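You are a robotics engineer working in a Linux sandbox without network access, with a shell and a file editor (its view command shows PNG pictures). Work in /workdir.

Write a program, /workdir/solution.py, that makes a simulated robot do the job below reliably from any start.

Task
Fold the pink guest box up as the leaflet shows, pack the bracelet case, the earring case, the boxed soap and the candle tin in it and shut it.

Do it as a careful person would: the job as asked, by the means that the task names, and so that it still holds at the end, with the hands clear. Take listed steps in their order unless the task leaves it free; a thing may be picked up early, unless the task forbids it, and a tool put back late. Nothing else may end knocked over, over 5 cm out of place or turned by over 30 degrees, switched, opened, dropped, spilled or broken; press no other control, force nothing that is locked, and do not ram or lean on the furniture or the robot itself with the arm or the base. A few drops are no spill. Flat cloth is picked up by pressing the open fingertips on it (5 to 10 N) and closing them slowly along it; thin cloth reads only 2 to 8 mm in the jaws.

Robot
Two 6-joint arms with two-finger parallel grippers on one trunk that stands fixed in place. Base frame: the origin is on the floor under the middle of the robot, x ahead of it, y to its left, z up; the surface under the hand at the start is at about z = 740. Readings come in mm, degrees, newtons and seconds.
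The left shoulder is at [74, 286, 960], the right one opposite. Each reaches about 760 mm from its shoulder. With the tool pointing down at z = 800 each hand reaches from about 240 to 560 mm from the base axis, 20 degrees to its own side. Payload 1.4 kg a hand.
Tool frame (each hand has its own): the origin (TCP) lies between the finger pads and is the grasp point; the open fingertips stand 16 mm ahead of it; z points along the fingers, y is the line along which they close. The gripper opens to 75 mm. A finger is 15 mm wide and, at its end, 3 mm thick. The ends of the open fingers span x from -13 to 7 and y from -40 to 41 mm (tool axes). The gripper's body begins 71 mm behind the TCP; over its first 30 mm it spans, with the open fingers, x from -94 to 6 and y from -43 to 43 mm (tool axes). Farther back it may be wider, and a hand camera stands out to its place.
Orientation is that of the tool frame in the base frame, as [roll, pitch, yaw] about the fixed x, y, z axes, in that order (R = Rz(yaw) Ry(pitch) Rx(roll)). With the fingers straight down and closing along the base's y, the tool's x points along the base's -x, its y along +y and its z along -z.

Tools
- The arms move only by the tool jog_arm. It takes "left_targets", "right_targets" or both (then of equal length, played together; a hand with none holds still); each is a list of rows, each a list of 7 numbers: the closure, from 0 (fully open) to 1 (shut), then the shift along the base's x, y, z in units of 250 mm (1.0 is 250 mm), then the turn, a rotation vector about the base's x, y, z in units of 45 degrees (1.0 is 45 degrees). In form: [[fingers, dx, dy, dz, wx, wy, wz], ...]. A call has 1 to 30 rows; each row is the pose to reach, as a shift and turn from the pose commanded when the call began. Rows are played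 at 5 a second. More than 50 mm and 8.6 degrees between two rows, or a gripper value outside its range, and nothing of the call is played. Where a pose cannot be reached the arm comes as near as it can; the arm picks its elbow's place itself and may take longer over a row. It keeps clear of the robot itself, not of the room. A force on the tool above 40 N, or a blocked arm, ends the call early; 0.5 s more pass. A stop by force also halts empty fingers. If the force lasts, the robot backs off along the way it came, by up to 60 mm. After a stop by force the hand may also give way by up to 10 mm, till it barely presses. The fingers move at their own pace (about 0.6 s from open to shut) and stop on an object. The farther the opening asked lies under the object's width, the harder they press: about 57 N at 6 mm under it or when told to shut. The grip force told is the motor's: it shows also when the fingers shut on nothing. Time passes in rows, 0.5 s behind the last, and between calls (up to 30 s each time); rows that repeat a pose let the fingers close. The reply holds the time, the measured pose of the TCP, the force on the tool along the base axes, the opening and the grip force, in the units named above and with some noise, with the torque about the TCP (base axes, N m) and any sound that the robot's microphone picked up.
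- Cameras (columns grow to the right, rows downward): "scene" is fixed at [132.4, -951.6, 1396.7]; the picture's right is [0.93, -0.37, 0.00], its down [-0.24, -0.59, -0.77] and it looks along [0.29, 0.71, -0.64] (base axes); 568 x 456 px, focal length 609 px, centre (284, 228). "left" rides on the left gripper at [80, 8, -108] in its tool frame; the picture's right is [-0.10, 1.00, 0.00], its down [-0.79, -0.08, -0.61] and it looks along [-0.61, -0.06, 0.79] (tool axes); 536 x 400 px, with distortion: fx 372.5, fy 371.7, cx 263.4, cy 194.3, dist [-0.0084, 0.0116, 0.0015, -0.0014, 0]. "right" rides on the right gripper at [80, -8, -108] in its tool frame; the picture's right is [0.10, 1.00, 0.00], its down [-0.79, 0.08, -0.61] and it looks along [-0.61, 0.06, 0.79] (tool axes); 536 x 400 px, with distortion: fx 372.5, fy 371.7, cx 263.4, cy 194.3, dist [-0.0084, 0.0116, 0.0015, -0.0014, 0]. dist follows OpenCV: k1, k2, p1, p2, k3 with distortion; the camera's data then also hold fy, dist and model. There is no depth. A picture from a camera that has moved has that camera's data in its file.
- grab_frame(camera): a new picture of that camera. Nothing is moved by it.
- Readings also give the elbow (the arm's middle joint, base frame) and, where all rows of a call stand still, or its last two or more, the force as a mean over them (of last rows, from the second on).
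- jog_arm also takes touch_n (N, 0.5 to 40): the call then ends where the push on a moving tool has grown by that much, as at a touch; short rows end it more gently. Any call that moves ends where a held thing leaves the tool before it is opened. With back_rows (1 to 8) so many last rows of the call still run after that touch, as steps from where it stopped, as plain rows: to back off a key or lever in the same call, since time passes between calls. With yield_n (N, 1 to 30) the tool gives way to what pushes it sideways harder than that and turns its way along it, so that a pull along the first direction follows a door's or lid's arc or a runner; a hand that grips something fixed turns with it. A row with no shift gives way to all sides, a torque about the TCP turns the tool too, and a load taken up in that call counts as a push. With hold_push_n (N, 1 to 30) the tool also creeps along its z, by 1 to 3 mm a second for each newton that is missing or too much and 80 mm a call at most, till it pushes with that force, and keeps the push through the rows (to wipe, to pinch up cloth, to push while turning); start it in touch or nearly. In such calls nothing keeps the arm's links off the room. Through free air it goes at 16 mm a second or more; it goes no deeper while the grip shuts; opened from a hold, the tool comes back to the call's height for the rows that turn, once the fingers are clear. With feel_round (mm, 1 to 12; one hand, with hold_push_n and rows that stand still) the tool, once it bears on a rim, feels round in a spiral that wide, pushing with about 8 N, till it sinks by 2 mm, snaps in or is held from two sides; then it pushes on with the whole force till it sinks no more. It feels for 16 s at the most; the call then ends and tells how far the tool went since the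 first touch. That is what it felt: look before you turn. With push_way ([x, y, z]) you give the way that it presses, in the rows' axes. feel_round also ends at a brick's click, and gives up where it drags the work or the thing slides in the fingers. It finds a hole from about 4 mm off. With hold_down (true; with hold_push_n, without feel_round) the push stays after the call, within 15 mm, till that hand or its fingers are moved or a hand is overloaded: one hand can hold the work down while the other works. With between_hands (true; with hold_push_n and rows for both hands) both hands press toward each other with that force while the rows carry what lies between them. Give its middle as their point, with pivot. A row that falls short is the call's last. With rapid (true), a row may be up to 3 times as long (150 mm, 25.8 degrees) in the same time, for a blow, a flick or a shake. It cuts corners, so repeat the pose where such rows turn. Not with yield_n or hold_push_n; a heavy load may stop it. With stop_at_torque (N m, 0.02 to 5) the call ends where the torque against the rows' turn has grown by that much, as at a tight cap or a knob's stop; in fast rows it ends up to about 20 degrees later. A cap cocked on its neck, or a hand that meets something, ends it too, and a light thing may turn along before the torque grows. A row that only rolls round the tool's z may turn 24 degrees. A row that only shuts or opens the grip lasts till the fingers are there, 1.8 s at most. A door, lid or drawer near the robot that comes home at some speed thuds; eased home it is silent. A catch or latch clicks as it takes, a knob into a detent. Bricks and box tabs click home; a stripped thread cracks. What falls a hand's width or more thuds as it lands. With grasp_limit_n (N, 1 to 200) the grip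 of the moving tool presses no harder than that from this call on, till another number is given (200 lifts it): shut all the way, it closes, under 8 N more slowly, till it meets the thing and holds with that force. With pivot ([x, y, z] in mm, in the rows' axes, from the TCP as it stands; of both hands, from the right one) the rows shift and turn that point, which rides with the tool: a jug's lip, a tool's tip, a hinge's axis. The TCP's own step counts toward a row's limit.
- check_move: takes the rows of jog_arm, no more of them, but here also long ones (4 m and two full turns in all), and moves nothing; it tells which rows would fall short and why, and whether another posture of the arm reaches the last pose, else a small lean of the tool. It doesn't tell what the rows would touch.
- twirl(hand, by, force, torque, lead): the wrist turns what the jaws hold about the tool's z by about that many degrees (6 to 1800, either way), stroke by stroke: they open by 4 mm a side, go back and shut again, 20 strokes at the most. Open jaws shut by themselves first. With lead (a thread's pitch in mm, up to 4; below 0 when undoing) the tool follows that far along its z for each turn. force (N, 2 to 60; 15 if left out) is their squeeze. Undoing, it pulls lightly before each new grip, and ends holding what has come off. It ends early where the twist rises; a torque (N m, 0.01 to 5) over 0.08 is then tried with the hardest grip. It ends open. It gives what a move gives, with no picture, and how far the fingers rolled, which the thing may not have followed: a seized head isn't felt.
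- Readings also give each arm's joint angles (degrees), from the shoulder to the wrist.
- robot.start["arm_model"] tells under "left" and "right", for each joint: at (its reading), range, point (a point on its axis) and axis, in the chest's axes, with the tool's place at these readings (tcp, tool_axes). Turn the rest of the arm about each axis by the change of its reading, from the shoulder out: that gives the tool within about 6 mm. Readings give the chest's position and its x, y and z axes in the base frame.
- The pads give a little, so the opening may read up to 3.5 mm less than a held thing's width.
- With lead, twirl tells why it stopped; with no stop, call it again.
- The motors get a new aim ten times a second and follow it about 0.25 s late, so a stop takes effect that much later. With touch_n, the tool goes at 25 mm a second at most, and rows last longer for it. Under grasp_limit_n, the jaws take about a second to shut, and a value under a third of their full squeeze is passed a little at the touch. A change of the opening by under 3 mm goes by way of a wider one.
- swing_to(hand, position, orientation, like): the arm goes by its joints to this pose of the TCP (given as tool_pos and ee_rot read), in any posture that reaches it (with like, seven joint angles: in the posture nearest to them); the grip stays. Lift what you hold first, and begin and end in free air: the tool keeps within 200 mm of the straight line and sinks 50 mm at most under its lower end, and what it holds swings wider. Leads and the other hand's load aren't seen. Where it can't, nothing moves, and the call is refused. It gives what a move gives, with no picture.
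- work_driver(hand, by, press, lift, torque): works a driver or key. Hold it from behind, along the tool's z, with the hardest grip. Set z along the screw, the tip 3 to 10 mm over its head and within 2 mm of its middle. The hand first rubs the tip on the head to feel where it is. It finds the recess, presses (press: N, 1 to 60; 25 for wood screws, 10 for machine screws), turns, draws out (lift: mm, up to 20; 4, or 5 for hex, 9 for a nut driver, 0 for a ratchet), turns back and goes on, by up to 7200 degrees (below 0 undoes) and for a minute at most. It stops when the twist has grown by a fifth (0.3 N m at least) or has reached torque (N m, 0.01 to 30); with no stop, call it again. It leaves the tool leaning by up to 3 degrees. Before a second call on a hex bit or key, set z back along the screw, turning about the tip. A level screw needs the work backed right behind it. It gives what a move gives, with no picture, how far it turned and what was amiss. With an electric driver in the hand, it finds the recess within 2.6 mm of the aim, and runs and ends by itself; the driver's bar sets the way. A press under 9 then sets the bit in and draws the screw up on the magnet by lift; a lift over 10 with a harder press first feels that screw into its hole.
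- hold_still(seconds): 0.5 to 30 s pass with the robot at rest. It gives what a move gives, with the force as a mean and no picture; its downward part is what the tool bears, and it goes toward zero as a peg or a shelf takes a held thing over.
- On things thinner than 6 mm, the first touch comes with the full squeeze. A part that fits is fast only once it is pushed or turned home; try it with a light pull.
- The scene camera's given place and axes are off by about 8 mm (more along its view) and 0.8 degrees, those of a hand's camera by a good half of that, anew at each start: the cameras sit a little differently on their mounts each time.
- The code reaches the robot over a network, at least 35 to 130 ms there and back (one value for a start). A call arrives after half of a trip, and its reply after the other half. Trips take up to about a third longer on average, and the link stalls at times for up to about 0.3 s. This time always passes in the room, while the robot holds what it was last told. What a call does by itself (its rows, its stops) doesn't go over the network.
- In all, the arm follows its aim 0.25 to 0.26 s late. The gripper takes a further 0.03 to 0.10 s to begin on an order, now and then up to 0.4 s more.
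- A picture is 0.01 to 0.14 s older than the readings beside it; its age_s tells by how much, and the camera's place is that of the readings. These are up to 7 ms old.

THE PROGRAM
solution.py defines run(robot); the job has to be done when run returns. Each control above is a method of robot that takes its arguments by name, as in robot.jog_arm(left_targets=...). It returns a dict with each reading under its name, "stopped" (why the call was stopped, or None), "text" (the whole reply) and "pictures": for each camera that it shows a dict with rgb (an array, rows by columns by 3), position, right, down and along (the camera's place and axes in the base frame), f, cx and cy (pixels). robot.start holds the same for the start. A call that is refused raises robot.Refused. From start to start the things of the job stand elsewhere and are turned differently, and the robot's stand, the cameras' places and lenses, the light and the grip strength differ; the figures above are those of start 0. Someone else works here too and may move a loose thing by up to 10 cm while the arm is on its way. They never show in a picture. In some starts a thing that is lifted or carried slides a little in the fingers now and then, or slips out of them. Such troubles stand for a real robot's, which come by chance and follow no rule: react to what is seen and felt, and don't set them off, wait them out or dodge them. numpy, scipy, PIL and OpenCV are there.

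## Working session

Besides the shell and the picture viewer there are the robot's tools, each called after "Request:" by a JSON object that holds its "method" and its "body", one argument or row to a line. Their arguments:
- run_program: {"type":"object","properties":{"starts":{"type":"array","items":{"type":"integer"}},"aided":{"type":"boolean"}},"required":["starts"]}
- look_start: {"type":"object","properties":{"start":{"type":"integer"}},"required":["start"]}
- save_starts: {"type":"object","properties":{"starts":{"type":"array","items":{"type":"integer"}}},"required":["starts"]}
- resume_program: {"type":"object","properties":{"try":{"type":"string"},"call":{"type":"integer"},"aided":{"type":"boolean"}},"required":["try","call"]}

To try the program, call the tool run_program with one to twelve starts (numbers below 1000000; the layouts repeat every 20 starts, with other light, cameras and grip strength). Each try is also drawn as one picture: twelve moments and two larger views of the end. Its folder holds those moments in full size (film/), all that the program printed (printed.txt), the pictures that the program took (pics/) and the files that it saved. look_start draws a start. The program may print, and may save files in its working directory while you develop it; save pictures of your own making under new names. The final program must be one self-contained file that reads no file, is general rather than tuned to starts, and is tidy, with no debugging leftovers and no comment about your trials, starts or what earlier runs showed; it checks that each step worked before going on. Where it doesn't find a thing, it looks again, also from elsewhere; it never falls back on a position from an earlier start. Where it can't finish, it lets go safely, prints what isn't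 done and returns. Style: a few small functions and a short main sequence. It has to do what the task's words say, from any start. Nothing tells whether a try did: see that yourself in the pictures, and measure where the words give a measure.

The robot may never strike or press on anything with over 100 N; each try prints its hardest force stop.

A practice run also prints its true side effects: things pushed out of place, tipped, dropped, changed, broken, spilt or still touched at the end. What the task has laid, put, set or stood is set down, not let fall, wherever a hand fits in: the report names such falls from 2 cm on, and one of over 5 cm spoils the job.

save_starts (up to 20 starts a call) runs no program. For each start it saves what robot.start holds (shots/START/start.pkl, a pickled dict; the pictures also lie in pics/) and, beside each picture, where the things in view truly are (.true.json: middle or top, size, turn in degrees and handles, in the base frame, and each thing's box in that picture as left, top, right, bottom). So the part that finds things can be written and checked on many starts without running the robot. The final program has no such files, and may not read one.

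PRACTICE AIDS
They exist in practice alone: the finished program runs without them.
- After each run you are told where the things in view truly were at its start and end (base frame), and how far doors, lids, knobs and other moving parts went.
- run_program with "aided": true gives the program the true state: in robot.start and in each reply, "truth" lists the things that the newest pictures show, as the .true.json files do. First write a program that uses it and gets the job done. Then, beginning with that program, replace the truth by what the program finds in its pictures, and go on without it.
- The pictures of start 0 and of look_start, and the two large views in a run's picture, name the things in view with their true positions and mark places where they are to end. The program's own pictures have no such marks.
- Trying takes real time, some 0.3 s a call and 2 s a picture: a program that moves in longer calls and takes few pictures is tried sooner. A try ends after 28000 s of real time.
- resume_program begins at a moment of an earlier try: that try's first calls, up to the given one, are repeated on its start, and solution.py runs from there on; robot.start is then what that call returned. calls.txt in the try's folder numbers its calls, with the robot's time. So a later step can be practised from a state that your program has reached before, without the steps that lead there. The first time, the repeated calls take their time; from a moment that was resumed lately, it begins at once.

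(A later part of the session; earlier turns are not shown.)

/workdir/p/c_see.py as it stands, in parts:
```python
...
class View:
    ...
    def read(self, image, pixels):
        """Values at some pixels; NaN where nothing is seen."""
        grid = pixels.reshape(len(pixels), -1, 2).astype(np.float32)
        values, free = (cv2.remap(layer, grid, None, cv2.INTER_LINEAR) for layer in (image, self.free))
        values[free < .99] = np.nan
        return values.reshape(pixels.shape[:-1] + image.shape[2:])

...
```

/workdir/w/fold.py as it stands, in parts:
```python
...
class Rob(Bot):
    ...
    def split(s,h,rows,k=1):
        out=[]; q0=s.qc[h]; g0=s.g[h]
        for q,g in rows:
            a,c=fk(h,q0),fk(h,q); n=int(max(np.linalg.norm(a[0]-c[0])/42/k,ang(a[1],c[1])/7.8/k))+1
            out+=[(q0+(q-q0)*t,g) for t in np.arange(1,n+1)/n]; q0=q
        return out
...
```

```bash
cd /workdir; echo "=== 182"; sed -n '/KEPT find_items/,$p' runs/070_start182/log.txt | grep -vE " edge | held |closing" | sed -E 's/ own .*//' | cut -c1-190 | head -120
```

```text
=== 182
KEPT find_items 95 115.7 cpu 22
106 see [1. 3.] 0.4 q0.54 err [2.1 2.8] 0.1 Sn=9/9
108 see [-3. -1.] -0.2 q0.62 err [-2.  -0.7] -0.5 Sn=11/9
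118 see [-3.  3.] 0.9 q0.71 err [0.5 2.5] 0.5 Sn=18/17
   sweep right [-110.7  -76.7    5.4] 0 [18.8 82.3  0. ] 44.0
   press [-3.6  4.6 -2.8]
124 top [-1. -0.] 1  Sn=148 Efn=-32 Ebn=-32 | r [-10. -72.  19.] off [ 2. -0.  0.] w 75 g 0 f [-8. -2. 17.]
   aside left [16.2 85.4 87.9]
131 see [-1. -0.] 1.3 q0.72 err [ 0.1 -0.3] -0.1 Sn=90/92 Efn=-38/-39 Ebn=-38/-39
bring [456.8   6.9] [-58.4  -7.2   0. ] 3
138 see [-56.  -7.] 3.9 q0.64 err [ 0.3 -0.4] 0.5 Sn=87/88
   ! 140 ['stopped in row 5 (left hand): the force on the tool passed its limit at 40 N (the readings are from after the stop); the commanded pose is now the measured one']
148 see [-55.  -6.] 3.8 q0.80 err [1.5 0.3] 0.5 Sf=-1/0
158 see [-58.  -6.] 3.9 q0.79 err [-0.4  0.8] -0.4 Sf=0/0
168 see [-55.  -4.] 3.9 q0.77 err [1.4 1.8] 0.6 Sf=5/5
179 see [-58.  -6.] 4.2 q0.77 err [0.3 0.1] -0.1 Sf=9/10
189 see [-58.  -5.] 4.5 q0.85 err [1.8 0.5] 0.2 Sf=15/16
   sweep left [105.6  83.5   5.4] 0 [  6.4 -81.7   0. ] 44.0
   press [-5.  -8.3 -6.3]
195 top [-61.  -6.] 4  Sf=150 Eff=-37 Ebf=-37 | l [-58.  74.  15.] off [-4.  4. -3.] w 75 g 0 f [ 8.  0. 19.]
202 see [-60.  -5.] 4.9 q0.80 err [0.4 1. ] 0.6 Sf=91/90 Eff=-30/-26 Ebf=-30/-29
KEPT fold_sides 202 356.5 cpu 44
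207 see [-59.  -5.] 4.8 q0.79 err [1.3 0.7] 0.5 Sf=91/90 Sn=88/88 Ebf=-29/-29 Ebn=-39/-39
   press [-0.5  4.1 -2.5]
   ear 37 124
211 at [-61.  -6.] 4  Sf=90 Eff=-26 Ebf=-29 | r [  57. -118.   38.] off [1. 3. 4.] w 44 g 0 f [ 0. -1.  1.]
212 pinch [-61.  -6.] 4   | r [  57. -119.   34.] off [-1.  1.  0.] w 2 g 28 f [2. 3. 1.]
213 top [-61.  -6.] 4  Ebf=157 | r [ 14. -48.  35.] off [-1. -0.  1.] w 2 g 28 f [7. 2. 1.]
   ear 31 -68
217 at [-61.  -6.] 4   | r [-157. -134.   36.] off [ 2. -0.  2.] w 51 g 0 f [-0. -1.  2.]
218 pinch [-61.  -6.] 4  Ebn=17 | r [-123. -139.   33.] off [ 0. -0. -1.] w 2 g 59 f [ 3.  2. -0.]
219 top [-61.  -6.] 4  Ebn=157 | r [-125.  -60.   33.] off [ 1.  0. -1.] w 3 g 21 f [ 5.  6. -0.]
KEPT fold_back_ears 224 421.0 cpu 48
234 see [-59.  -4.] 5.0 q0.56 err [2.  0.9] 0.6 I=12/12
245 see [-58.  -7.] 4.8 q0.65 err [2.8 0.5] 0.5 I=24/24
249 see [-61.  -8.] 4.8 q0.81 err [-0.7 -0.1] 0.5 Sf=91/90 Sn=89/89 Eff=-26/-26 Efn=-37/-39
   press [ 1.1 -5.3 -2.3]
   ear 35 -111
253 at [-61.  -8.] 4  Ebn=90 Ebf=90 T=7 I=17 | l [ 33. 128.  37.] off [1. 2. 3.] w 44 g 0 f [-4.  2.  1.]
254 pinch [-61.  -8.] 4   | l [ 33. 127.  35.] off [-0.  1.  1.] w 2 g 22 f [-2.  0.  0.]
255 top [-61.  -8.] 4  Eff=150 | l [ 1. 49. 34.] off [ 0. -0.  0.] w 2 g 22 f [ 8. -4. -0.]
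   ear 32 92
259 at [-61.  -8.] 4   | l [-179.  104.   36.] off [2. 1. 2.] w 49 g 0 f [ 0. -0.  2.]
261 pinch [-61.  -8.] 5  Efn=3 | l [-156.  113.   35.] off [ 1. -1.  1.] w 2 g 45 f [-1.  0.  0.]
262 top [-61.  -8.] 4  Sn=90 Efn=150 Eff=87 | l [-130.   39.   35.] off [2. 1. 1.] w 2 g 20 f [ 4. -3.  0.]
KEPT fold_front_ears 267 519.1 cpu 56
271 see [-62.  -5.] 4.8 q0.84 err [-0.3  1.5] 0.4 I=27/24
   press [ 0.6 -4.4 -1. ]
276 rolled [-62.  -7.] 4  Efn=90 Eff=90 F=89 T=32 I=118 | l [-82.  71.  22.] off [ 2. -4.  7.] w 28 g 1 f [ 5. -4.  2.]
278 shut [-62.  -7.] 5  F=77 T=6 I=115 | l [-84.  72.  11.] off [ -0. -10.  -9.] w 46 g 56 f [ 4. -4.  0.]
284 down [-62.  -7.] 5  T=15 I=108 | l [-83.  71.  -3.] off [  1. -10.  -5.] w 46 g 4 f [ 1. -1. 17.]
290 shut [-63.  -6.] 5  T=6 I=115 | l [-86.  73.   1.] off [ -2.  -8. -14.] w 44 g 59 f [-4.  1. -4.]
291 down [-63.  -6.] 5  T=10 I=112 | l [-85.  72.  -3.] off [-1. -9. -5.] w 45 g 12 f [ 1. -2. 16.]
294 shut [-63.  -5.] 5  T=6 I=116 | l [-86.  73.   0.] off [ -1.  -8. -11.] w 45 g 54 f [ 1. -2. -4.]
295 down [-63.  -5.] 5  T=10 I=112 | l [-85.  73.  -3.] off [-1. -9. -5.] w 45 g 12 f [-0. -1. 18.]
298 shut [-64.  -5.] 5 1 T=6 I=116 | l [-87.  74.   1.] off [ -2.  -7. -14.] w 44 g 55 f [ 9. -8. -9.]
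299 down [-64.  -5.] 5  T=9 I=113 | l [-86.  73.  -3.] off [-2. -8. -5.] w 45 g 15 f [ 3. -3. 18.]
RETRY Failed('the tabs did not click home') ['attempt', 'fold_front', 'roll_front']
301 retry [-64.  -4.] 5  Efn=87 Eff=87 F=56 T=14 I=74 
311 see [-63.  -4.] 5.4 q0.77 err [1.1 0.6] 0.1 F=45/49 I=40/83
315 see [-62.  -3.] 5.6 q0.64 err [1.9 1.5] 0.3 F=45/49 I=42/83
   press [ 0.8 -4.1 -1.2]
319 rolled [-64.  -4.] 5  Efn=90 Eff=90 F=90 T=26 I=129 | l [-85.  75.  19.] off [-0. -2.  4.] w 24 g 1 f [-4.  2.  4.]
321 shut [-64.  -4.] 5  T=56 I=124 | l [-87.  83.   5.] off [ -1.  -0. -15.] w 8 g 59 f [ 2. -3. -1.]
322 down [-64.  -4.] 5  T=60 I=120 | l [-86.  83.  -2.] off [-1. -0. -4.] w 9 g 10 f [ 0.  0. 18.]
325 shut [-64.  -4.] 5  T=56 I=123 | l [-87.  83.   5.] off [ -2.  -1. -10.] w 8 g 58 f [ 2. -2.  0.]
326 down [-64.  -3.] 5  T=60 I=119 | l [-87.  83.   1.] off [-1. -0. -1.] w 9 g 13 f [ 0. -0. 19.]
329 shut [-64.  -3.] 5  T=56 I=123 | l [-86.  83.   4.] off [-1. -0. -7.] w 8 g 57 f [ 3. -2. -0.]
330 down [-64.  -3.] 5  T=60 I=119 | l [-86.  83.  -0.] off [-0. -0. -2.] w 9 g 13 f [-2.  0. 18.]
333 shut [-64.  -3.] 5  T=56 I=123 | l [-86.  83.   4.] off [ -1.  -0. -11.] w 8 g 59 f [ 3. -2. -5.]
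334 down [-64.  -3.] 5  T=60 I=120 | l [-86.  83.  -2.] off [ 0. -0. -4.] w 9 g 11 f [ 0.  0. 17.]
RETRY Failed('the tabs did not click home') ['attempt', 'fold_front', 'roll_front']
336 retry [-64.  -3.] 5  Eff=88 F=52 T=33 I=76 
346 see [-65.  -2.] 5.9 q0.63 err [-0.9  1.4] 0.6 F=49/52 I=66/109
350 see [-64.  -1.] 5.4 q0.77 err [0.1 1.9] 0.0 F=49/52 I=67/109
   press [ 1.2 -4.6 -1.2]
354 rolled [-64.  -3.] 5  Eff=94 F=70 T=23 I=97 | l [-90.  79.  26.] off [-3. -0. 11.] w 51 g 10 f [-2.  2.  7.]
356 shut [-64.  -3.] 5  Eff=89 F=72 T=11 I=109 | l [-90.  79.   6.] off [ -2.  -6. -14.] w 47 g 59 f [ 3. -3. -7.]
357 down [-64.  -3.] 5  T=19 I=102 | l [-87.  78.  -3.] off [-0. -7. -5.] w 47 g 8 f [ 0. -0. 16.]
360 shut [-64.  -2.] 5 1 T=10 I=110 | l [-89.  79.   2.] off [ -2.  -6. -13.] w 46 g 59 f [ 2. -3. -5.]
361 down [-64.  -2.] 5  T=14 I=106 | l [-88.  79.  -3.] off [-1. -6. -5.] w 47 g 13 f [-1. -0. 17.]
364 shut [-64.  -2.] 5  T=10 I=110 | l [-89.  79.  -0.] off [ -2.  -6. -11.] w 46 g 55 f [ 3. -3. -6.]
365 down [-64.  -2.] 5  T=14 I=106 | l [-88.  79.  -3.] off [-1. -6. -5.] w 46 g 13 f [-3. -0. 19.]
368 shut [-64.  -1.] 5 1 T=10 I=110 | l [-89.  80.   1.] off [ -2.  -5. -14.] w 46 g 55 f [ 3. -2. -6.]
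369 down [-64.  -1.] 5  T=13 I=107 | l [-88.  79.  -2.] off [-1. -5. -4.] w 46 g 15 f [ 5. -5. 18.]
RETRY Failed('the tabs did not click home') ['attempt', 'fold_front', 'roll_front']
371 retry [-64.  -1.] 5  Efn=88 F=52 T=22 I=76 
381 see [-64.   2.] 5.8 q0.71 err [0.6 2.9] 0.5 F=49/52 I=54/98
385 see [-64.   2.] 5.8 q0.65 err [0.8 3. ] 0.5 F=51/52 I=53/98
   press [ 0.9 -4.3 -1.1]
389 rolled [-64.  -1.] 5  Eff=92 F=63 T=27 I=93 | l [-89.  86.  34.] off [-2.  4. 19.] w 52 g 11 f [ 0.  1. 11.]
391 shut [-64.  -1.] 5  Eff=88 F=67 T=17 I=95 | l [-92.  85.   8.] off [ -4.  -2. -12.] w 48 g 54 f [ 3. -2. -5.]
392 down [-64.  -1.] 5  F=60 T=27 I=93 | l [-92.  90.   2.] off [-4.  2. -0.] w 48 g 9 f [-1.  0. 20.]
395 shut [-64.  -1.] 5  F=67 T=17 I=96 | l [-91.  86.   7.] off [-4. -2. -8.] w 48 g 54 f [ 1. -1. -4.]
396 down [-64.  -1.] 5  F=60 T=26 I=95 | l [-91.  91.   2.] off [-4.  3. -0.] w 48 g 14 f [ 2. -0. 21.]
399 shut [-64.  -1.] 5  F=63 T=21 I=97 | l [-91.  89.   5.] off [-4.  1. -6.] w 48 g 55 f [ 0. -2. -2.]
400 down [-64.  -1.] 5  F=61 T=25 I=96 | l [-91.  91.   2.] off [-4.  3. -0.] w 48 g 12 f [-6.  2. 21.]
403 shut [-64.  -1.] 5  F=66 T=18 I=97 | l [-92.  86.   6.] off [-4. -2. -9.] w 48 g 55 f [-2.  1. -3.]
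404 down [-64.  -1.] 5  F=61 T=25 I=95 | l [-91.  90.   2.] off [-4.  2. -0.] w 48 g 15 f [ 0. -1. 20.]
RETRY Failed('the tabs did not click home') ['attempt', 'fold_front', 'roll_front']
406 retry [-64.  -1.] 5  F=52 I=76 
416 see [-63.   1.] 5.5 q0.78 err [1.2 1.9] 0.2 F=48/52 I=59/101
420 see [-64.  -1.] 5.4 q0.71 err [-0.1 -0.1] 0.1 F=49/52 I=58/101
   press [ 0.4 -5.4 -1.6]
424 rolled [-64.  -1.] 5  Eff=91 F=76 T=18 I=104 | l [-88.  77.  34.] off [-1. -1. 20.] w 50 g 10 f [ 2. -1. 11.]
426 shut [-64.  -0.] 5 1 F=82 T=-0 I=124 | l [-87.  75.   4.] off [  1. -10. -16.] w 42 g 59 f [ 4. -4. -7.]
427 down [-64.  -0.] 5  T=8 I=118 | l [-86.  75.  -3.] off [  2. -10.  -5.] w 43 g 10 f [ 1. -4. 16.]
430 shut [-65.   1.] 6 1 T=-0 I=126 | l [-87.  75.   2.] off [  0. -10. -13.] w 41 g 50 f [ 3. -5. -6.]
431 down [-65.   1.] 6  T=6 I=120 | l [-87.  75.  -3.] off [  1. -10.  -5.] w 42 g 13 f [ 0. -2. 17.]
434 shut [-65.   1.] 5  T=-1 I=126 | l [-87.  75.  -0.] off [  0. -10. -11.] w 41 g 53 f [ 4. -4. -5.]
435 down [-65.   2.] 5  T=5 I=121 | l [-86.  75.  -3.] off [  1. -10.  -5.] w 42 g 13 f [ 2. -1. 17.]
438 shut [-65.   2.] 6 1 T=-1 I=126 | l [-88.  76.   1.] off [  0.  -9. -14.] w 41 g 53 f [ 7. -5. -7.]
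439 down [-66.   2.] 6  T=4 I=123 | l [-87.  75.  -3.] off [  1. -10.  -5.] w 42 g 15 f [ 1. -2. 16.]
RETRY Failed('the tabs did not click home') ['attempt', 'fold_front', 'roll_front']
441 retry [-66.   2.] 6  Eff=88 F=58 T=12 I=76 
451 see [-68.   1.] 6.2 q0.65 err [-1.8 -0.5] -0.1 F=45/52 I=47/87
455 see [-63.   1.] 5.6 q0.79 err [ 3.  -0.4] -0.7 F=46/52 I=48/87
   press [-0.9 -5.5 -2.1]
459 rolled [-66.   2.] 6  Efn=90 Eff=90 F=89 T=31 I=119 | l [-85.  79.  19.] off [ 1. -2.  4.] w 30 g 1 f [0. 0. 3.]
461 shut [-65.   2.] 6  F=91 T=56 I=123 | l [-89.  88.   8.] off [ -3.   1. -12.] w 8 g 59 f [ 4. -3.  0.]
```

```bash
cd /workdir; for s in 180 198 184 186 188 189 191 193 195; do echo "=== $s"; sed -n '/KEPT fold_front /,$p' runs/070_start$s/log.txt | grep -E " top | see |RETRY|!" | grep -oE "RETRY.{50}|!.{60}| top | (W[fn]|P)=[-0-9/]+" | tr -d '\n' | cut -c1-420; echo; done
```

```text
=== 180
 P=5/7 P=24/22 P=25/23 Wf=98/2 top  Wf=4/2 Wf=8/9 Wf=14/15 Wf=24/24 top  Wf=163 Wf=98/96 Wn=12/9 Wn=21/19 top  Wn=135 Wn=78/78 top  Wn=165 Wn=97/97 top  Wn=97 P=122 P=72/70

=== 198
 P=5/6 P=19/19 P=21/23 Wf=4/5 Wf=11/11 Wf=21/23 top  Wf=164 Wf=99/97 Wn=20/18 Wn=23/22 top  Wn=151 Wn=88/88 top  Wn=88 P=121 P=73/69

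=== 184
 P=5/7 P=18/20 P=22/23 P=27/23 Wn=9/7 Wn=26/22 top  Wn=157 Wf=4 Wn=93/92 Wf=10/9 Wf=22/20 top  Wf=162 Wf=96/95 top  Wf=95 P=115 P=69/66

=== 186
 P=5/6 P=19/20 P=24/23 Wf=0/0 Wf=0/1 Wf=8/9 Wf=24/22 top  Wf=162 Wf=96/95 Wn=14/11 Wn=23/20 top  Wn=160 Wn=94/93 top  Wn=93 P=119 P=72/68

=== 188
 P=9/10 P=24/21 P=25/24 Wf=9/7 Wf=16/17 top  Wf=168 Wf=100/98 Wn=6/4 Wn=23/21 top  Wn=162 Wn=96/95 top  Wn=95 P=124 P=74/72

=== 189
 P=7/8 P=18/19 P=23/24 Wf=1/0 Wf=2/0 Wf=7/6 Wf=19/19 top  Wf=168 Wf=101/99 Wn=12/11 Wn=24/23 top  Wn=156 Wn=91/91 top  Wn=91 P=122 P=71/70

=== 191
 P=9/9 P=20/20 P=27/25 Wn=2/2 Wn=11/7 Wn=23/20 top  Wn=158 Wf=4 Wn=93/93 Wf=11/10 Wf=23/24 top  Wf=164 Wf=97/96 top  Wf=96 P=119 P=70/68

=== 193
 P=8/8 P=18/18 P=20/22 Wf=8/8! 351 ['stopped in row 3 (right hand): the arm was blocked (h Wf=22/23 top  Wf=162 Wf=96/95 Wn=6/6 Wn=21/18 top  Wn=162 Wn=95/95 top  Wn=95 P=123 P=73/71

=== 195
 P=3/4 P=20/20 P=20/21! 323 ['stopped in row 5 (right hand): the force on the tool  Wf=-1/0 Wf=1/0 Wf=0/0 Wf=1/1 Wf=4/5 Wf=16/17 top  Wf=169 Wf=101/99 Wn=9/8 Wn=19/17 Wn=24/22 top  Wn=156 Wn=92/91 top  Wn=91 P=120 P=72/69
```

```bash
cd /workdir; for d in runs/06[0-59]_start* runs/068* runs/070*; do [ -f $d/log.txt ] || continue; l=$(grep -m1 -A1 " rolled " $d/log.txt | sed -E 's/^[0-9]+ (rolled|shut) \[[^]]*\] +[-0-9]+ +//; s/E[fb][nf]=[0-9]+ //g; s/ l \[[^]]*\]//; s/ g [0-9]+//' | tr '\n' ' ' | cut -c1-150); [ -n "$l" ] && echo "${d#runs/} n$(grep -c ' rolled ' $d/log.txt) $l"; done | tail -75
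```

```text
060_start160 n1 F=90 T=98 I=43 | off [ 3. -4. 10.] w 29 f [-6.  4.  5.] T=70 I=110 | off [-0. -2. -2.] w 8 f [ 2. -1. -1.] 
060_start161 n1 F=89 T=97 I=45 | off [ 2. -4.  9.] w 31 f [ 4. -5.  5.] T=71 I=109 | off [ -0.  -1. -10.] w 8 f [ 4. -3. -5.] 
060_start162 n1 F=89 T=96 I=65 | off [1. 1. 9.] w 20 f [-7.  7. 10.] T=71 I=110 | off [-2. -2. -4.] w 9 f [ 3. -2. -2.] 
060_start163 n6 Sf=82 F=90 T=26 I=89 | off [ 1. -8. 28.] w 34 f [-1.  4. 13.] RETRY Failed('the inner wall did not roll in') ['attempt', 'fold_front', 'roll_front', '
060_start164 n1 F=88 T=97 I=47 | off [ 1. -2. 11.] w 28 f [-6.  5.  6.] 1 T=70 I=110 | off [ 1. -1. -8.] w 8 f [ 2. -2. -2.] 
060_start165 n1 F=89 T=97 I=40 | off [ 1. -3. 16.] w 28 f [ 1. -2.  7.] Sf=89 T=71 I=110 | off [  1.   0. -12.] w 8 f [ 4. -3. -4.] 
060_start166 n6 F=89 T=34 I=116 | off [ 2. -4.  7.] w 28 f [ 6. -3.  3.] T=56 I=123 | off [ -0.  -1. -15.] w 8 f [ 3. -4. -7.] 
060_start167 n1 Sn=90 F=88 T=97 I=39 | off [-0. -6. 12.] w 33 f [ 4. -3.  4.] F=90 T=69 I=111 | off [-1. -1. -4.] w 8 f [ 4. -3. -2.] 
060_start168 n1 F=89 T=97 I=41 | off [ 0. -2. 13.] w 32 f [ 3. -2.  7.] T=70 I=110 | off [ -2.   2. -11.] w 9 f [ 4. -4. -5.] 
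060_start169 n1 F=88 T=97 I=42 | off [ 0. -4. 12.] w 30 f [ 0. -1.  6.] F=90 T=70 I=110 | off [-1. -1. -4.] w 8 f [ 2. -2. -2.] 
060_start170 n1 Sn=90 F=88 T=97 I=46 | off [ 0. -1. 13.] w 26 f [-1.  1.  6.] F=90 T=69 I=111 | off [ -1.  -0. -13.] w 8 f [ 3. -2. -4.] 
060_start171 n1 Sf=90 F=90 T=98 I=55 | off [ 0. -2. 12.] w 22 f [ 5. -3.  6.] Sf=88 T=69 I=111 | off [-0. -1. -9.] w 8 f [ 3. -3. -4.] 
061_start166 n1 Sn=90 F=89 T=97 I=52 | off [ 0. -3. 12.] w 24 f [ 5. -0.  6.] T=71 I=110 | off [  0.  -2. -12.] w 8 f [ 3. -2. -5.] 
062_start172 n1 F=89 T=97 I=53 | off [ 1. -1. 12.] w 24 f [ 6. -4.  5.] Sf=89 T=71 I=109 | off [ -2.  -1. -11.] w 8 f [ 5. -3. -4.] 
062_start173 n1 F=89 T=97 I=45 | off [ 1. -1. 15.] w 27 f [ 2. -4.  6.] T=75 I=105 | off [ -2.   0. -11.] w 9 f [ 3. -2. -5.] 
062_start174 n1 F=89 T=97 I=41 | off [ 1. -5. 16.] w 27 f [ 5. -4.  7.] T=70 I=110 | off [  1.  -2. -12.] w 8 f [ 3. -2. -6.] 
062_start175 n1 F=88 T=97 I=40 | off [ 1. -4. 12.] w 33 f [ 1. -1.  6.] 1 F=90 T=71 I=110 | off [ -1.  -0. -12.] w 8 f [-0. -1. -5.] 
062_start176 n1 F=89 T=97 I=53 | off [ 2. -2. 10.] w 25 f [-4.  1.  7.] T=69 I=111 | off [ -1.  -1. -12.] w 9 f [ 4. -2. -6.] 
062_start177 n1 F=89 T=97 I=57 | off [-1. -3. 11.] w 23 f [ 5. -3.  5.] T=70 I=110 | off [-1. -2. -9.] w 8 f [ 3. -2. -4.] 
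062_start178 n1 F=89 T=97 I=57 | off [ 1.  1. 10.] w 23 f [ 5. -2.  5.] T=69 I=111 | off [ -1.   1. -12.] w 8 f [ 1. -0. -5.] 
062_start179 n1 F=88 T=97 I=42 | off [-0. -4. 12.] w 32 f [ 4. -2.  6.] F=90 T=69 I=111 | off [ -2.  -1. -12.] w 9 f [ 4. -2. -5.] 
062_start180 n1 F=89 T=97 I=50 | off [ 1. -2. 13.] w 25 f [ 5. -4.  6.] T=69 I=111 | off [-1. -1. -6.] w 8 f [-4.  4. -1.] 
062_start183 n1 F=89 T=97 I=49 | off [ 3. -6. 10.] w 28 f [ 3. -4.  5.] T=68 I=112 | off [  1.  -2. -13.] w 8 f [ 2. -4. -6.] 
062_start184 n1 F=88 T=97 I=43 | off [ 2. -4. 12.] w 31 f [-0. -1.  7.] F=90 T=70 I=110 | off [  0.  -1. -12.] w 8 f [ 4. -4. -4.] 
062_start186 n1 F=89 T=97 I=52 | off [ 1. -1. 12.] w 24 f [ 5. -2.  6.] T=68 I=112 | off [ 0. -1. -5.] w 8 f [ 9. -6. -2.] 
065_start181 n1 F=88 T=97 I=48 | off [ 0. -5.  9.] w 30 f [-2.  3.  5.] F=90 T=69 I=111 | off [  0.  -1. -10.] w 8 f [ 3. -3. -4.] 
065_start182 n1 Sn=90 F=88 T=97 I=45 | off [ 1. -3. 13.] w 28 f [ 1. -2.  5.] T=70 I=110 | off [ -1.  -1. -11.] w 8 f [ 3. -2. -5.] 
065_start185 n1 F=89 T=97 I=53 | off [ 0. -2.  9.] w 25 f [-5.  5.  5.] T=70 I=110 | off [-0. -1. -5.] w 8 f [-4.  3. -1.] 
065_start187 n6 F=89 T=32 I=97 | off [ 1. -6. 20.] w 34 f [ 4. -4.  7.]    ! 257 ['stopped in row 12 (left hand): the force on the tool passed its limit at 40 N (the 
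065_start189 n1 F=88 T=97 I=40 | off [ 0. -6. 10.] w 34 f [-3.  2.  6.] F=90 T=70 I=110 | off [-2. -0. -7.] w 8 f [ 0. -1. -2.] 
065_start190 n1 Sn=90 F=88 T=97 I=44 | off [ 2. -3. 13.] w 28 f [ 2. -2.  7.] F=90 T=69 I=111 | off [  0.  -1. -11.] w 8 f [ 2. -1. -5.] 
065_start191 n1 Sn=90 Sf=90 F=89 T=97 I=52 | off [-0. -3. 10.] w 25 f [-2.  3.  5.] T=70 I=110 | off [  0.  -1. -11.] w 8 f [ 3. -3. -6.] 
065_start193 n1 F=89 T=97 I=49 | off [-1. -4. 11.] w 27 f [-2.  3.  6.] T=69 I=111 | off [ 1. -1. -4.] w 8 f [ 6. -6. -2.] 
065_start195 n1 F=89 T=97 I=53 | off [ 1. -4.  9.] w 26 f [ 5. -4.  4.] T=71 I=110 | off [-1. -3. -7.] w 8 f [ 2. -3. -3.] 
065_start196 n1 F=89 T=97 I=53 | off [ 1. -2. 12.] w 24 f [-4.  3.  9.] 1 T=71 I=110 | off [ -1.  -1. -11.] w 8 f [ 2. -2. -6.] 
065_start199 n1 F=89 T=97 I=49 | off [ 0. -5.  9.] w 29 f [ 3. -1.  6.] Sn=88 Sf=88 F=90 T=71 I=109 | off [-1. -1. -9.] w 9 f [ 4. -2. -4.] 
069_start180 n1 F=89 T=97 I=55 | off [-0. -2. 10.] w 23 f [ 1. -0.  5.] T=68 I=112 | off [-1. -2. -8.] w 8 f [ 5. -2. -2.] 
069_start181 n1 F=88 T=97 I=42 | off [ 1. -3. 15.] w 30 f [-2.  1.  6.] F=90 T=69 I=111 | off [ -0.  -1. -10.] w 8 f [ 5. -4. -5.] 
069_start183 n1 F=89 T=97 I=57 | off [ 2. -1. 10.] w 23 f [ 0. -0.  4.] T=71 I=109 | off [ 0. -3.  0.] w 8 f [ 4. -2. -0.] 
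069_start185 n2 F=89 T=97 I=44 | off [ 2. -2. 10.] w 31 f [-5.  3.  5.]    ! 278 ['stopped in row 10 (left hand): the force on the tool passed its limit at 40 N (the 
069_start187 n1 F=90 T=98 I=37 | off [ 1. -5. 13.] w 31 f [2. 1. 7.] T=72 I=109 | off [  0.  -1. -12.] w 9 f [ 6. -6. -6.] 
069_start190 n1 F=88 T=97 I=47 | off [ 0. -2. 17.] w 24 f [ 5. -2.  8.] T=71 I=109 | off [ -1.  -2. -15.] w 8 f [ 3. -2. -6.] 
069_start192 n1 F=89 T=97 I=55 | off [-1. -3.  9.] w 24 f [ 2. -2.  3.] Sf=89 T=68 I=112 | off [ -2.  -1. -13.] w 8 f [ 3. -2. -5.] 
069_start194 n1 F=88 T=97 I=48 | off [-0. -1. 14.] w 25 f [-4.  4.  7.] F=90 T=69 I=111 | off [-2.  0. -6.] w 8 f [-1.  1. -3.] 
069_start196 n1 F=89 T=97 I=49 | off [ 2. -4. 10.] w 27 f [ 5. -3.  5.] 1 T=72 I=108 | off [ -0.  -2. -10.] w 8 f [ 2. -1. -6.] 
069_start198 n1 F=88 T=97 I=43 | off [ 1. -4. 12.] w 28 f [-5.  3.  6.] F=90 T=67 I=113 | off [ 1. -1. -6.] w 8 f [ 5. -4. -3.] 
068_start183 n1 F=89 T=97 I=56 | off [ 1. -4.  9.] w 24 f [ 3. -2.  4.] T=68 I=112 | off [  0.  -3. -10.] w 8 f [ 5. -6. -3.] 
068_start185 n1 Sf=90 F=89 T=97 I=50 | off [ 2. -1. 13.] w 25 f [ 6. -4.  6.] Sf=88 T=70 I=110 | off [  0.  -1. -10.] w 8 f [ 4. -3. -3.] 
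068_start190 n1 Sn=90 F=89 T=97 I=56 | off [ 1. -1.  8.] w 24 f [ 5. -3.  5.] 1 T=70 I=110 | off [ -0.  -1. -14.] w 8 f [ 3. -3. -6.] 
070_start180 n1 F=89 T=97 I=54 | off [ 1. -3.  9.] w 25 f [-5.  5.  5.] T=72 I=108 | off [ -1.  -1. -11.] w 9 f [ 4. -3. -5.] 
070_start182 n6 F=89 T=32 I=118 | off [ 2. -4.  7.] w 28 f [ 5. -4.  2.] F=77 T=6 I=115 | off [ -0. -10.  -9.] w 46 f [ 4. -4.  0.] 
070_start184 n1 F=89 T=97 I=52 | off [ 1. -3. 12.] w 26 f [ 4. -4.  6.] T=69 I=111 | off [  0.  -1. -10.] w 9 f [ 7. -7. -5.] 
070_start186 n1 Sn=90 F=88 T=97 I=43 | off [-1. -4. 13.] w 29 f [ 4. -2.  6.] F=90 T=70 I=110 | off [-2. -1. -8.] w 8 f [ 4. -3. -4.] 
070_start188 n1 F=88 T=97 I=46 | off [ 2. -7.  8.] w 32 f [-3.  1.  5.] T=70 I=110 | off [ -0.  -3. -11.] w 8 f [ 4. -4. -4.] 
070_start189 n1 F=89 T=97 I=49 | off [-0. -4. 11.] w 26 f [-6.  5.  6.] T=70 I=110 | off [-1. -1. -5.] w 9 f [ 3. -2. -2.] 
070_start191 n1 Sn=90 F=88 T=97 I=47 | off [-1. -2. 14.] w 27 f [-3.  4.  6.] T=70 I=110 | off [ 0. -0. -8.] w 9 f [-1. -0. -5.] 
070_start193 n1 F=88 T=97 I=45 | off [ 2. -6.  8.] w 33 f [ 3. -4.  3.] F=90 T=70 I=110 | off [ -1.  -2. -11.] w 8 f [ 2. -2. -6.] 
070_start195 n1 F=88 T=97 I=47 | off [ 0. -4. 11.] w 29 f [ 5. -0.  5.] Sf=88 F=90 T=72 I=108 | off [-0. -0. -9.] w 8 f [ 9. -4. -6.] 
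070_start198 n1 F=89 T=97 I=54 | off [ 1. -2.  8.] w 24 f [-6.  4.  6.] Sn=88 T=72 I=108 | off [-1. -1. -9.] w 8 f [ 3. -3. -4.] 
```

```bash
cd /workdir; cat > /tmp/r.py <<'E'
import glob,re
for d in sorted(glob.glob('runs/06[0-589]_start*')+glob.glob('runs/070*')):
    try: L=open(d+'/log.txt').read().split('\n')
    except: continue
    k=[i for i,l in enumerate(L) if ' rolled ' in l]
    if not k: continue
    st={'T':0,'I':0,'F':0}; held=[]; rest=None
    for l in L[:k[0]]:
        if ' see ' in l:
            m=re.search(r'err (\[.*?\]).* I=(\S+)',l)
            if m: last=m[1]+' '+m[2]
            continue
        new=dict(re.findall(r' (T|I|F|Sn|Sf|Eff|Efn)=(-?\d+)',l.split('|')[0])); st.update({a:int(b) for a,b in new.items()})
        if ' held ' in l and ('I' in new or 'T' in new): held.append(f"{st['F']}/{st['T']}/{st['I']}")
    r=dict(re.findall(r' (T|I)=(-?\d+)',L[k[0]]))
    print(d[5:8],d[14:],'BAD' if int(r['T'])<80 else '   ','rest',st['T'],st['I'],'S',st.get('Sn'),st.get('Sf'),'E',st.get('Eff'),'held',' '.join(held[-3:]),last)
E
python3 /tmp/r.py
```

```text
060 160     rest 9 8 S 89 90 E 86 held 0/3/0 0/7/4 0/29/23 [-1.6  0.5] 20/18
060 161     rest 8 8 S 90 91 E 87 held 0/3/0 0/6/3 0/28/23 [0.3 1.1] 20/16
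060 162     rest 12 7 S 90 91 E 86 held 0/7/3 0/36/21 [-0.4  2.1] 24/19
060 163 BAD rest 14 3 S 87 78 E 86 held 0/7/0 0/34/16 0/14/3 [0.7 1.4] 21/18
060 164     rest 10 7 S 89 91 E 87 held 0/3/0 0/8/3 0/32/21 [-0.3  1.4] 20/17
060 165     rest 18 3 S 90 91 E 87 held 0/2/0 0/11/3 0/42/16 [-0.2  1.7] 25/21
060 166 BAD rest 7 17 S 88 90 E 86 held 0/6/6 0/20/38 [-1.8  2.6] 28/24
060 167     rest 9 6 S 88 91 E 87 held 0/7/0 0/28/17 0/29/19 [-0.3  1.5] 18/14
060 168     rest 8 6 S 90 91 E 86 held 0/5/2 0/21/19 0/25/20 [ 0.2 -1.9] 17/14
060 169     rest 14 6 S 89 90 E 87 held 0/7/3 0/36/20 [-0.1  3. ] 24/20
060 170     rest 17 5 S 88 92 E 86 held 0/9/3 0/40/18 [-4.1  0. ] 25/22
060 171     rest 13 4 S 89 77 E 86 held 0/28/16 0/34/17 0/13/4 [-1.9  1.2] 22/17
061 166     rest 97 52 S None None E None held  [-1.2  2.7] 18/14
062 172     rest 18 3 S 90 90 E 85 held 0/11/2 0/44/16 [-1.7  2.3] 26/21
062 173     rest 12 2 S 89 90 E 86 held 0/8/0 0/35/14 [ 1.  -0.6] 15/14
062 174     rest 13 6 S 89 90 E 86 held 0/9/4 0/38/21 [2.6 2.1] 24/19
062 175     rest 14 3 S 90 90 E 87 held 0/11/0 0/41/16 [-0.2  0.5] 21/18
062 176     rest 15 5 S 89 89 E 87 held 0/7/3 0/36/19 [2.2 1.7] 23/20
062 177     rest 13 6 S 90 91 E 86 held 0/8/3 0/39/20 [0.6 3.5] 23/19
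062 178     rest 18 3 S 91 90 E 86 held 0/4/0 0/33/14 0/43/16 [ 4.2 -1.4] 21/20
062 179     rest 17 2 S 91 90 E 87 held 0/11/0 0/42/15 [0.7 2.5] 23/19
062 180     rest 11 3 S 89 90 E 87 held 0/8/0 0/34/16 [2.3 1.9] 16/14
062 183     rest 12 6 S 89 89 E 86 held 0/33/17 0/35/19 [2.5 4.5] 22/18
062 184     rest 10 5 S 90 90 E 86 held 0/7/0 0/31/18 [3.7 2.7] 18/15
062 186     rest 18 7 S 89 89 E 86 held 0/4/0 0/32/15 0/42/18 [0.7 2. ] 27/24
065 181     rest 12 4 S 90 90 E 86 held 0/7/0 0/29/14 0/36/17 [2.3 1.8] 18/16
065 182     rest 16 3 S 88 91 E 86 held 0/9/2 0/40/16 [1.  1.4] 22/19
065 185     rest 10 9 S 90 89 E 87 held 0/5/2 0/27/20 0/31/24 [0.5 0.6] 22/19
065 187 BAD rest 11 4 S 88 89 E 86 held 0/8/0 0/33/17 [ 0.  -0.4] 15/15
065 189     rest 12 7 S 89 90 E 87 held 0/8/3 0/36/22 [0.9 0.8] 21/19
065 190     rest 17 4 S 88 90 E 86 held 0/12/0 0/41/17 [-2.2  2.3] 25/21
065 191     rest 11 16 S 86 87 E 86 held 0/27/20 0/31/33 [-0.2  1.6] 29/27
065 193     rest 8 11 S 89 90 E 86 held 0/5/5 0/24/28 [2.1 1. ] 22/19
065 195     rest 13 6 S 91 90 E 86 held 0/8/3 0/38/20 [2.7 3.9] 24/20
065 196     rest 13 5 S 89 90 E 86 held 0/10/3 0/40/18 [-0.5  1.8] 21/18
065 199     rest 16 4 S 90 91 E 86 held 0/10/2 0/40/17 [2.6 2.5] 24/20
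068 183     rest 7 10 S 91 90 E 86 held 0/5/4 0/25/26 [4.6 4.7] 20/17
068 185     rest 12 5 S 89 87 E 86 held 0/5/0 0/29/15 0/35/18 [2.3 1. ] 20/17
068 190     rest 9 12 S 88 90 E 87 held 0/8/5 0/29/30 [-1.8  1.9] 25/21
069 180     rest 9 6 S 89 90 E 87 held 0/6/3 0/29/20 [3.9 3.3] 19/15
069 181     rest 12 4 S 90 89 E 86 held 0/7/0 0/32/14 0/37/17 [2.4 2.5] 21/16
069 183     rest 7 9 S 89 90 E 86 held  [4.7 2.8] 19/16
069 185     rest 11 8 S 90 90 E 87 held 0/5/2 0/29/18 0/33/23 [0.3 0.1] 21/19
069 187     rest 8 7 S 90 90 E 86 held 0/5/4 0/27/22 [1.2 1. ] 19/16
069 190     rest 16 2 S 90 90 E 87 held 0/10/0 0/40/15 [0.1 2.7] 22/18
069 192     rest 18 4 S 90 91 E 87 held 0/12/2 0/43/17 [-1.1  2.7] 26/22
069 194     rest 17 3 S 90 90 E 86 held 0/11/0 0/41/16 [-1.5  0. ] 24/20
069 196     rest 16 4 S 89 89 E 86 held 0/10/2 0/39/17 [2.8 2.7] 23/19
069 198     rest 12 2 S 90 89 E 86 held 0/5/0 0/35/16 [1.5 2.2] 18/14
070 180     rest 8 10 S 89 90 E 87 held 0/22/20 0/27/27 [3.8 3.5] 23/19
070 182 BAD rest 7 17 S 90 90 E 87 held 0/6/6 0/20/38 [-0.3  1.5] 27/24
070 184     rest 8 8 S 91 89 E 86 held 0/6/4 0/27/24 [4.6 2.3] 20/17
070 186     rest 10 8 S 87 90 E 86 held 0/6/4 0/32/23 [1.4 1.9] 21/18
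070 188     rest 8 12 S 90 90 E 86 held 0/6/5 0/24/30 [3.4 2.5] 23/20
070 189     rest 10 4 S 90 89 E 87 held 0/4/0 0/32/18 [1.5 2.1] 16/15
070 191     rest 16 4 S 87 90 E 86 held  [-0.2 -0. ] 24/20
070 193     rest 7 12 S 89 90 E 87 held 0/5/5 0/22/30 [1.7 3.6] 22/19
070 195     rest 12 7 S 91 90 E 87 held 0/8/4 0/34/22 [1.7 0.8] 21/18
070 198     rest 9 10 S 90 90 E 86 held 0/6/5 0/30/26 [1.5 2.8] 21/19
```

```bash
cd /workdir; cat > /tmp/r.py <<'E'
import glob,re
out=[]
for d in sorted(glob.glob('runs/06[0-589]_start*')+glob.glob('runs/070*')):
    try: L=open(d+'/log.txt').read().split('\n')
    except: continue
    k=[i for i,l in enumerate(L) if ' rolled ' in l]
    if not k: continue
    st={'T':0,'I':0}; a=[i for i,l in enumerate(L) if 'KEPT fold_back_ears' in l]
    if not a: continue
    n=0; row=None
    for i in range(a[0],k[0]):
        l=L[i]
        if ' see ' in l: continue
        st.update({a:int(b) for a,b in re.findall(r' (T|I)=(-?\d+)',l.split('|')[0])})
        if ' edge ' in l: e=l.split('off')[1]; n+=1
        if ' held ' in l and st['T']+st['I']>38: row=(st['I']-st['T'],d[5:8],d[14:],n,st['T'],st['I'],l.split('|')[1][:2],re.sub(' +',' ',e),'|',re.sub(' +',' ',l.split('off')[1]))
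    if row: out.append(row)
for r in sorted(out)[::-1][:22]+sorted(out)[::-1][22::3]: print(*r)
E
python3 /tmp/r.py
```

```text
18 070 182 2 20 38  l  [-1. 4. -2.] w 63 g 10 f [ 0. -0. 16.] |  [-1. -6. 17.] w 47 g 8 f [ 1. -0. 15.]
18 060 166 2 20 38  l  [ 1. 4. -2.] w 64 g 10 f [-3. 2. 17.] |  [ 1. -8. 17.] w 47 g 11 f [ 0. 2. 15.]
8 070 193 2 22 30  l  [-0. 4. -1.] w 65 g 12 f [-2. 3. 17.] |  [-1. -5. 17.] w 52 g 10 f [ 2. -0. 16.]
6 070 188 2 24 30  l  [-1. 2. -0.] w 66 g 10 f [ 1. 0. 18.] |  [-2. -7. 17.] w 52 g 12 f [-0. 1. 16.]
4 065 193 2 24 28  l  [-0. 3. -1.] w 64 g 10 f [ 4. -2. 18.] |  [-1. -5. 18.] w 52 g 12 f [ 1. -1. 16.]
2 065 191 2 31 33  l  [-1. 3. -3.] w 60 g 8 f [-2. 4. 15.] |  [ 1. -8. 15.] w 52 g 8 f [-12. 18. 19.]
1 068 190 2 29 30  l  [-1. 3. -3.] w 62 g 10 f [-0. 1. 16.] |  [-1. -9. 16.] w 50 g 9 f [-2. 2. 15.]
1 068 183 2 25 26  l  [ 1. 4. -0.] w 62 g 9 f [ 1. 1. 18.] |  [ 2. -6. 18.] w 51 g 9 f [-1. 3. 16.]
0 070 180 2 27 27  l  [-1. 4. -1.] w 66 g 10 f [-1. 2. 17.] |  [-2. -4. 17.] w 52 g 9 f [ 1. -1. 17.]
-3 070 184 2 27 24  l  [-1. 3. -0.] w 65 g 13 f [ 4. 0. 18.] |  [-0. -5. 17.] w 52 g 12 f [ 2. -1. 16.]
-4 070 198 2 30 26  l  [-0. 4. -4.] w 62 g 8 f [-0. 0. 15.] |  [ 1. -7. 16.] w 51 g 8 f [-0. 3. 15.]
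-5 069 187 2 27 22  l  [-0. 4. -3.] w 65 g 10 f [-2. 3. 16.] |  [ 1. -5. 16.] w 51 g 10 f [ 2. 0. 16.]
-5 060 168 4 25 20  l  [-1. 4. 0.] w 68 g 9 f [-1. 1. 18.] |  [-1. -3. 16.] w 53 g 14 f [ 1. -0. 17.]
-5 060 161 3 28 23  l  [ 0. 3. -2.] w 63 g 8 f [ 2. -0. 18.] |  [ 0. -3. 17.] w 51 g 8 f [-0. 2. 16.]
-6 060 160 3 29 23  l  [ 0. 5. -3.] w 62 g 13 f [-3. 3. 17.] |  [-1. -5. 14.] w 52 g 14 f [-1. 2. 15.]
-7 065 185 3 31 24  l  [-0. 5. -2.] w 62 g 8 f [ 2. -1. 15.] |  [-1. -4. 16.] w 52 g 11 f [-1. 4. 16.]
-9 070 186 2 32 23  l  [-1. 4. -1.] w 62 g 10 f [ 1. 1. 15.] |  [-1. -6. 19.] w 50 g 9 f [ 2. 1. 15.]
-9 069 180 2 29 20  l  [-1. 5. -2.] w 65 g 11 f [-3. 2. 18.] |  [-2. -4. 16.] w 52 g 10 f [-0. 2. 16.]
-10 069 185 3 33 23  l  [-1. 4. -3.] w 64 g 13 f [ 2. 2. 20.] |  [-3. -3. 15.] w 50 g 10 f [ 0. 1. 15.]
-10 060 167 5 29 19  l  [-1. 4. -3.] w 61 g 9 f [ 0. 0. 16.] |  [-1. -2. 14.] w 51 g 8 f [-1. 3. 16.]
-11 060 164 3 32 21  l  [-0. 4. -1.] w 64 g 11 f [ 4. -1. 17.] |  [-0. -4. 17.] w 52 g 13 f [ 2. -1. 17.]
-12 070 195 2 34 22  l  [ 0. 3. -1.] w 66 g 9 f [ 0. -0. 16.] |  [-0. -8. 19.] w 51 g 9 f [-0. 2. 16.]
-13 062 184 2 31 18  l  [-1. 4. -1.] w 64 g 8 f [-0. -1. 17.] |  [-1. -6. 17.] w 53 g 14 f [ 0. 1. 17.]
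-15 060 162 2 36 21  l  [ 1. 4. -1.] w 63 g 9 f [-4. 2. 18.] |  [ 1. -5. 18.] w 51 g 8 f [ 1. 1. 16.]
-16 060 169 3 36 20  l  [-2. 3. -3.] w 64 g 9 f [-5. 1. 16.] |  [-2. -6. 18.] w 52 g 10 f [ 0. 1. 17.]
-17 062 174 2 38 21  l  [ 0. 4. -3.] w 66 g 10 f [ 2. 2. 16.] |  [ 1. -8. 17.] w 52 g 10 f [ 1. 0. 15.]
-18 062 180 2 34 16  l  [ 1. 5. -1.] w 67 g 9 f [-2. 2. 18.] |  [-1. -3. 17.] w 51 g 10 f [ 0. 1. 16.]
-19 065 181 3 36 17  l  [ 1. 5. -0.] w 63 g 12 f [-3. 3. 19.] |  [ 0. -5. 17.] w 52 g 13 f [-0. 3. 17.]
-21 062 173 2 35 14  l  [-0. 4. -2.] w 68 g 12 f [ 2. -1. 16.] |  [-1. -6. 17.] w 53 g 15 f [ 2. -2. 16.]
-22 060 170 2 40 18  l  [-0. 3. -3.] w 64 g 10 f [-3. 2. 16.] |  [ 1. -8. 17.] w 52 g 12 f [-0. 1. 16.]
-24 065 182 2 40 16  l  [-1. 3. -2.] w 64 g 12 f [-0. 1. 14.] |  [-1. -8. 17.] w 52 g 10 f [-1. 2. 17.]
-25 069 190 2 40 15  l  [-1. 3. -2.] w 67 g 9 f [ 1. 0. 17.] |  [-0. -9. 18.] w 52 g 14 f [ 2. -1. 17.]
-26 060 165 3 42 16  r  [ 3. 3. -2.] w 67 g 8 f [ 2. 4. 14.] |  [ 2. -10. 16.] w 51 g 9 f [ 1. 1. 12.]
-28 062 172 2 44 16  l  [-1. 4. -2.] w 66 g 8 f [ 1. 1. 17.] |  [-2. -7. 18.] w 51 g 11 f [-1. 2. 16.]
```

```bash
cd /workdir; cat > /tmp/r.py <<'E'
import glob,re
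out=[]
for d in sorted(glob.glob('runs/06[0-589]_start*')+glob.glob('runs/070*')):
    try: L=open(d+'/log.txt').read().split('\n')
    except: continue
    k=[i for i,l in enumerate(L) if ' rolled ' in l]
    if not k: continue
    st={'T':0,'I':0}; a=[i for i,l in enumerate(L) if 'KEPT fold_back_ears' in l]
    if not a: continue
    n=0; row=None
    for i in range(a[0],k[0]):
        l=L[i]
        if ' see ' in l: continue
        st.update({a:int(b) for a,b in re.findall(r' (T|I)=(-?\d+)',l.split('|')[0])})
        if ' edge ' in l: e=l.split('off')[1]; n+=1; c='closing' in L[i-1]
        if ' held ' in l:
            row=(round(st['I']/max(st['T']+st['I'],1),2),d[5:8],d[14:],st['T'],st['I'],'C' if c else ' ',re.sub(' +',' ',e),'|',re.sub(' +',' ',l.split('off')[1])); break
    if row: out.append(row)
for r in sorted(out)[::-1][:20]+sorted(out)[::-1][20::2]: print(*r)
E
python3 /tmp/r.py
```

```text
0.5 070 193 5 5    [ 0. 3. -1.] w 64 g 10 f [ 3. 1. 16.] |  [ 1. -22. 3.] w 5 g 0 f [-4. 4. 14.]
0.5 070 182 6 6    [-0. 4. -2.] w 63 g 10 f [ 6. -0. 16.] |  [ 4. -22. -1.] w 0 g 44 f [ 0. -1. 10.]
0.5 065 193 5 5    [-1. 3. -1.] w 64 g 10 f [-1. 2. 15.] |  [ -0. -20. 6.] w 15 g 0 f [-5. 3. 15.]
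0.5 060 166 6 6    [-1. 3. -2.] w 63 g 10 f [-1. 0. 15.] |  [ 0. -21. 4.] w 13 g 0 f [-3. -1. 13.]
0.48 070 180 22 20    [ 1. 5. -1.] w 64 g 10 f [ 3. -1. 17.] |  [-1. -2. 17.] w 52 g 9 f [ 1. -0. 15.]
0.45 070 198 6 5 C  [-2. 5. -4.] w 61 g 9 f [ 0. 1. 15.] |  [ 2. -17. 2.] w 12 g 0 f [ 4. -5. 11.]
0.45 070 188 6 5    [0. 3. 0.] w 65 g 10 f [ 3. -1. 18.] |  [ 1. -17. 7.] w 20 g 0 f [-2. 2. 14.]
0.44 069 187 5 4    [ 0. 4. -3.] w 62 g 8 f [-2. 4. 18.] |  [ 1. -14. 6.] w 24 g 0 f [-4. 5. 15.]
0.44 068 183 5 4 C  [ 0. 5. -0.] w 63 g 11 f [ 1. 0. 19.] |  [ 4. -16. 6.] w 18 g 0 f [ 4. -4. 14.]
0.43 065 191 27 20 C  [-1. 3. -3.] w 62 g 10 f [ 1. 0. 15.] |  [ 1. -6. 16.] w 53 g 10 f [-8. 13. 20.]
0.4 070 186 6 4    [-1. 4. -2.] w 62 g 10 f [-0. -0. 14.] |  [ -0. -19. 4.] w 10 g 0 f [ 3. -4. 10.]
0.4 070 184 6 4 C  [-0. 3. -0.] w 64 g 8 f [ 2. -0. 18.] |  [ 2. -19. 4.] w 11 g 0 f [-5. 4. 15.]
0.38 068 190 8 5    [ 1. 4. -3.] w 63 g 9 f [-2. 1. 17.] |  [ 3. -23. -1.] w 0 g 0 f [ 0. -3. 10.]
0.34 062 183 33 17    [-0. 2. 0.] w 67 g 13 f [-1. 2. 17.] |  [ 3. -9. 19.] w 57 g 8 f [-8. 12. 20.]
0.33 070 195 8 4    [-0. 3. -1.] w 65 g 8 f [ 0. 1. 17.] |  [ 3. -22. 3.] w 4 g 0 f [-3. -0. 9.]
0.33 069 180 6 3    [ 0. 5. -2.] w 64 g 11 f [-3. 2. 16.] |  [ 2. -19. -0.] w 0 g 0 f [-0. -1. 11.]
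0.31 062 174 9 4    [ 0. 3. -3.] w 65 g 13 f [-1. 1. 18.] |  [ 3. -24. -1.] w 0 g 39 f [ 1. -2. 14.]
0.3 062 176 7 3    [-0. 3. -2.] w 62 g 12 f [ 3. 2. 20.] |  [ 3. -23. -0.] w 0 g 36 f [ 1. -2. 11.]
0.3 060 162 7 3    [ 0. 4. -1.] w 66 g 9 f [ 2. -0. 18.] |  [ 3. -22. 5.] w 13 g 0 f [-3. -1. 12.]
0.29 069 185 5 2 C  [ 0. 3. -3.] w 60 g 8 f [ 1. -0. 16.] |  [ 1. -14. 5.] w 21 g 0 f [ 1. -3. 13.]
0.29 065 185 5 2 C  [-1. 3. -2.] w 62 g 9 f [ 0. 1. 16.] |  [ 1. -16. 4.] w 14 g 0 f [ 2. -5. 4.]
0.27 062 177 8 3    [ 0. 3. -0.] w 62 g 14 f [ 3. 1. 18.] |  [ 2. -19. 4.] w 9 g 0 f [-5. 3. 14.]
0.23 065 196 10 3    [-1. 5. -1.] w 64 g 13 f [-1. 1. 12.] |  [ 1. -22. 2.] w 3 g 0 f [-2. 1. 8.]
0.17 069 196 10 2    [-1. 2. -2.] w 63 g 13 f [-2. 1. 16.] |  [ 1. -19. 5.] w 16 g 0 f [0. 0. 9.]
0.15 062 172 11 2    [-0. 4. -2.] w 65 g 14 f [ 2. 1. 16.] |  [ -1. -18. 5.] w 17 g 0 f [-1. -2. 14.]
0.0 070 189 4 0    [-1. 4. -3.] w 64 g 11 f [ 3. 1. 16.] |  [ 1. -24. -0.] w 0 g 43 f [-5. 4. 14.]
0.0 069 194 11 0    [-0. 5. -3.] w 64 g 11 f [-2. 4. 17.] |  [ 2. -17. 5.] w 15 g 0 f [1. 1. 8.]
0.0 069 181 7 0    [ 0. 4. -1.] w 63 g 14 f [ 4. -1. 17.] |  [ 2. -23. 1.] w 0 g 5 f [ 0. -2. 12.]
0.0 065 195 0 0    [-0. 3. -1.] w 63 g 10 f [ 0. 2. 18.] |  [ 3. -24. 1.] w 0 g 42 f [-1. -1. 11.]
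0.0 065 187 8 0    [ 1. 4. -3.] w 63 g 15 f [-4. 3. 18.] |  [ 1. -18. 4.] w 15 g 0 f [ 5. -6. 12.]
0.0 062 186 4 0 C  [-0. 4. -2.] w 62 g 10 f [-0. 0. 16.] |  [ 1. -20. 5.] w 17 g 0 f [ 4. -5. 12.]
0.0 062 180 8 0    [ 1. 5. -1.] w 64 g 10 f [-1. 1. 16.] |  [ 1. -16. 5.] w 17 g 0 f [-5. 3. 15.]
0.0 062 178 4 0    [-1. 3. -3.] w 64 g 13 f [ 0. 2. 14.] |  [ 1. -22. 4.] w 13 g 0 f [-3. 4. 13.]
0.0 062 173 8 0    [-1. 3. -2.] w 63 g 12 f [-2. 3. 18.] |  [ 0. -27. 0.] w 0 g 0 f [-6. 5. 13.]
0.0 060 169 0 0    [-1. 5. -2.] w 63 g 9 f [ 3. -2. 16.] |  [ 1. -22. 2.] w 5 g 0 f [ 6. -5. 11.]
0.0 060 167 2 0    [-0. 3. -3.] w 64 g 9 f [-0. 1. 15.] |  [ 3. -15. 3.] w 16 g 0 f [-1. 1. 14.]
0.0 060 164 3 0    [-1. 3. -1.] w 62 g 14 f [ 4. -0. 18.] |  [ 9. -23. 1.] w 0 g 0 f [ 2. -3. 13.]
0.0 060 161 3 0 C  [-1. 4. -2.] w 62 g 9 f [-0. 1. 16.] |  [ 3. -16. 7.] w 22 g 0 f [ 5. -7. 14.]
```

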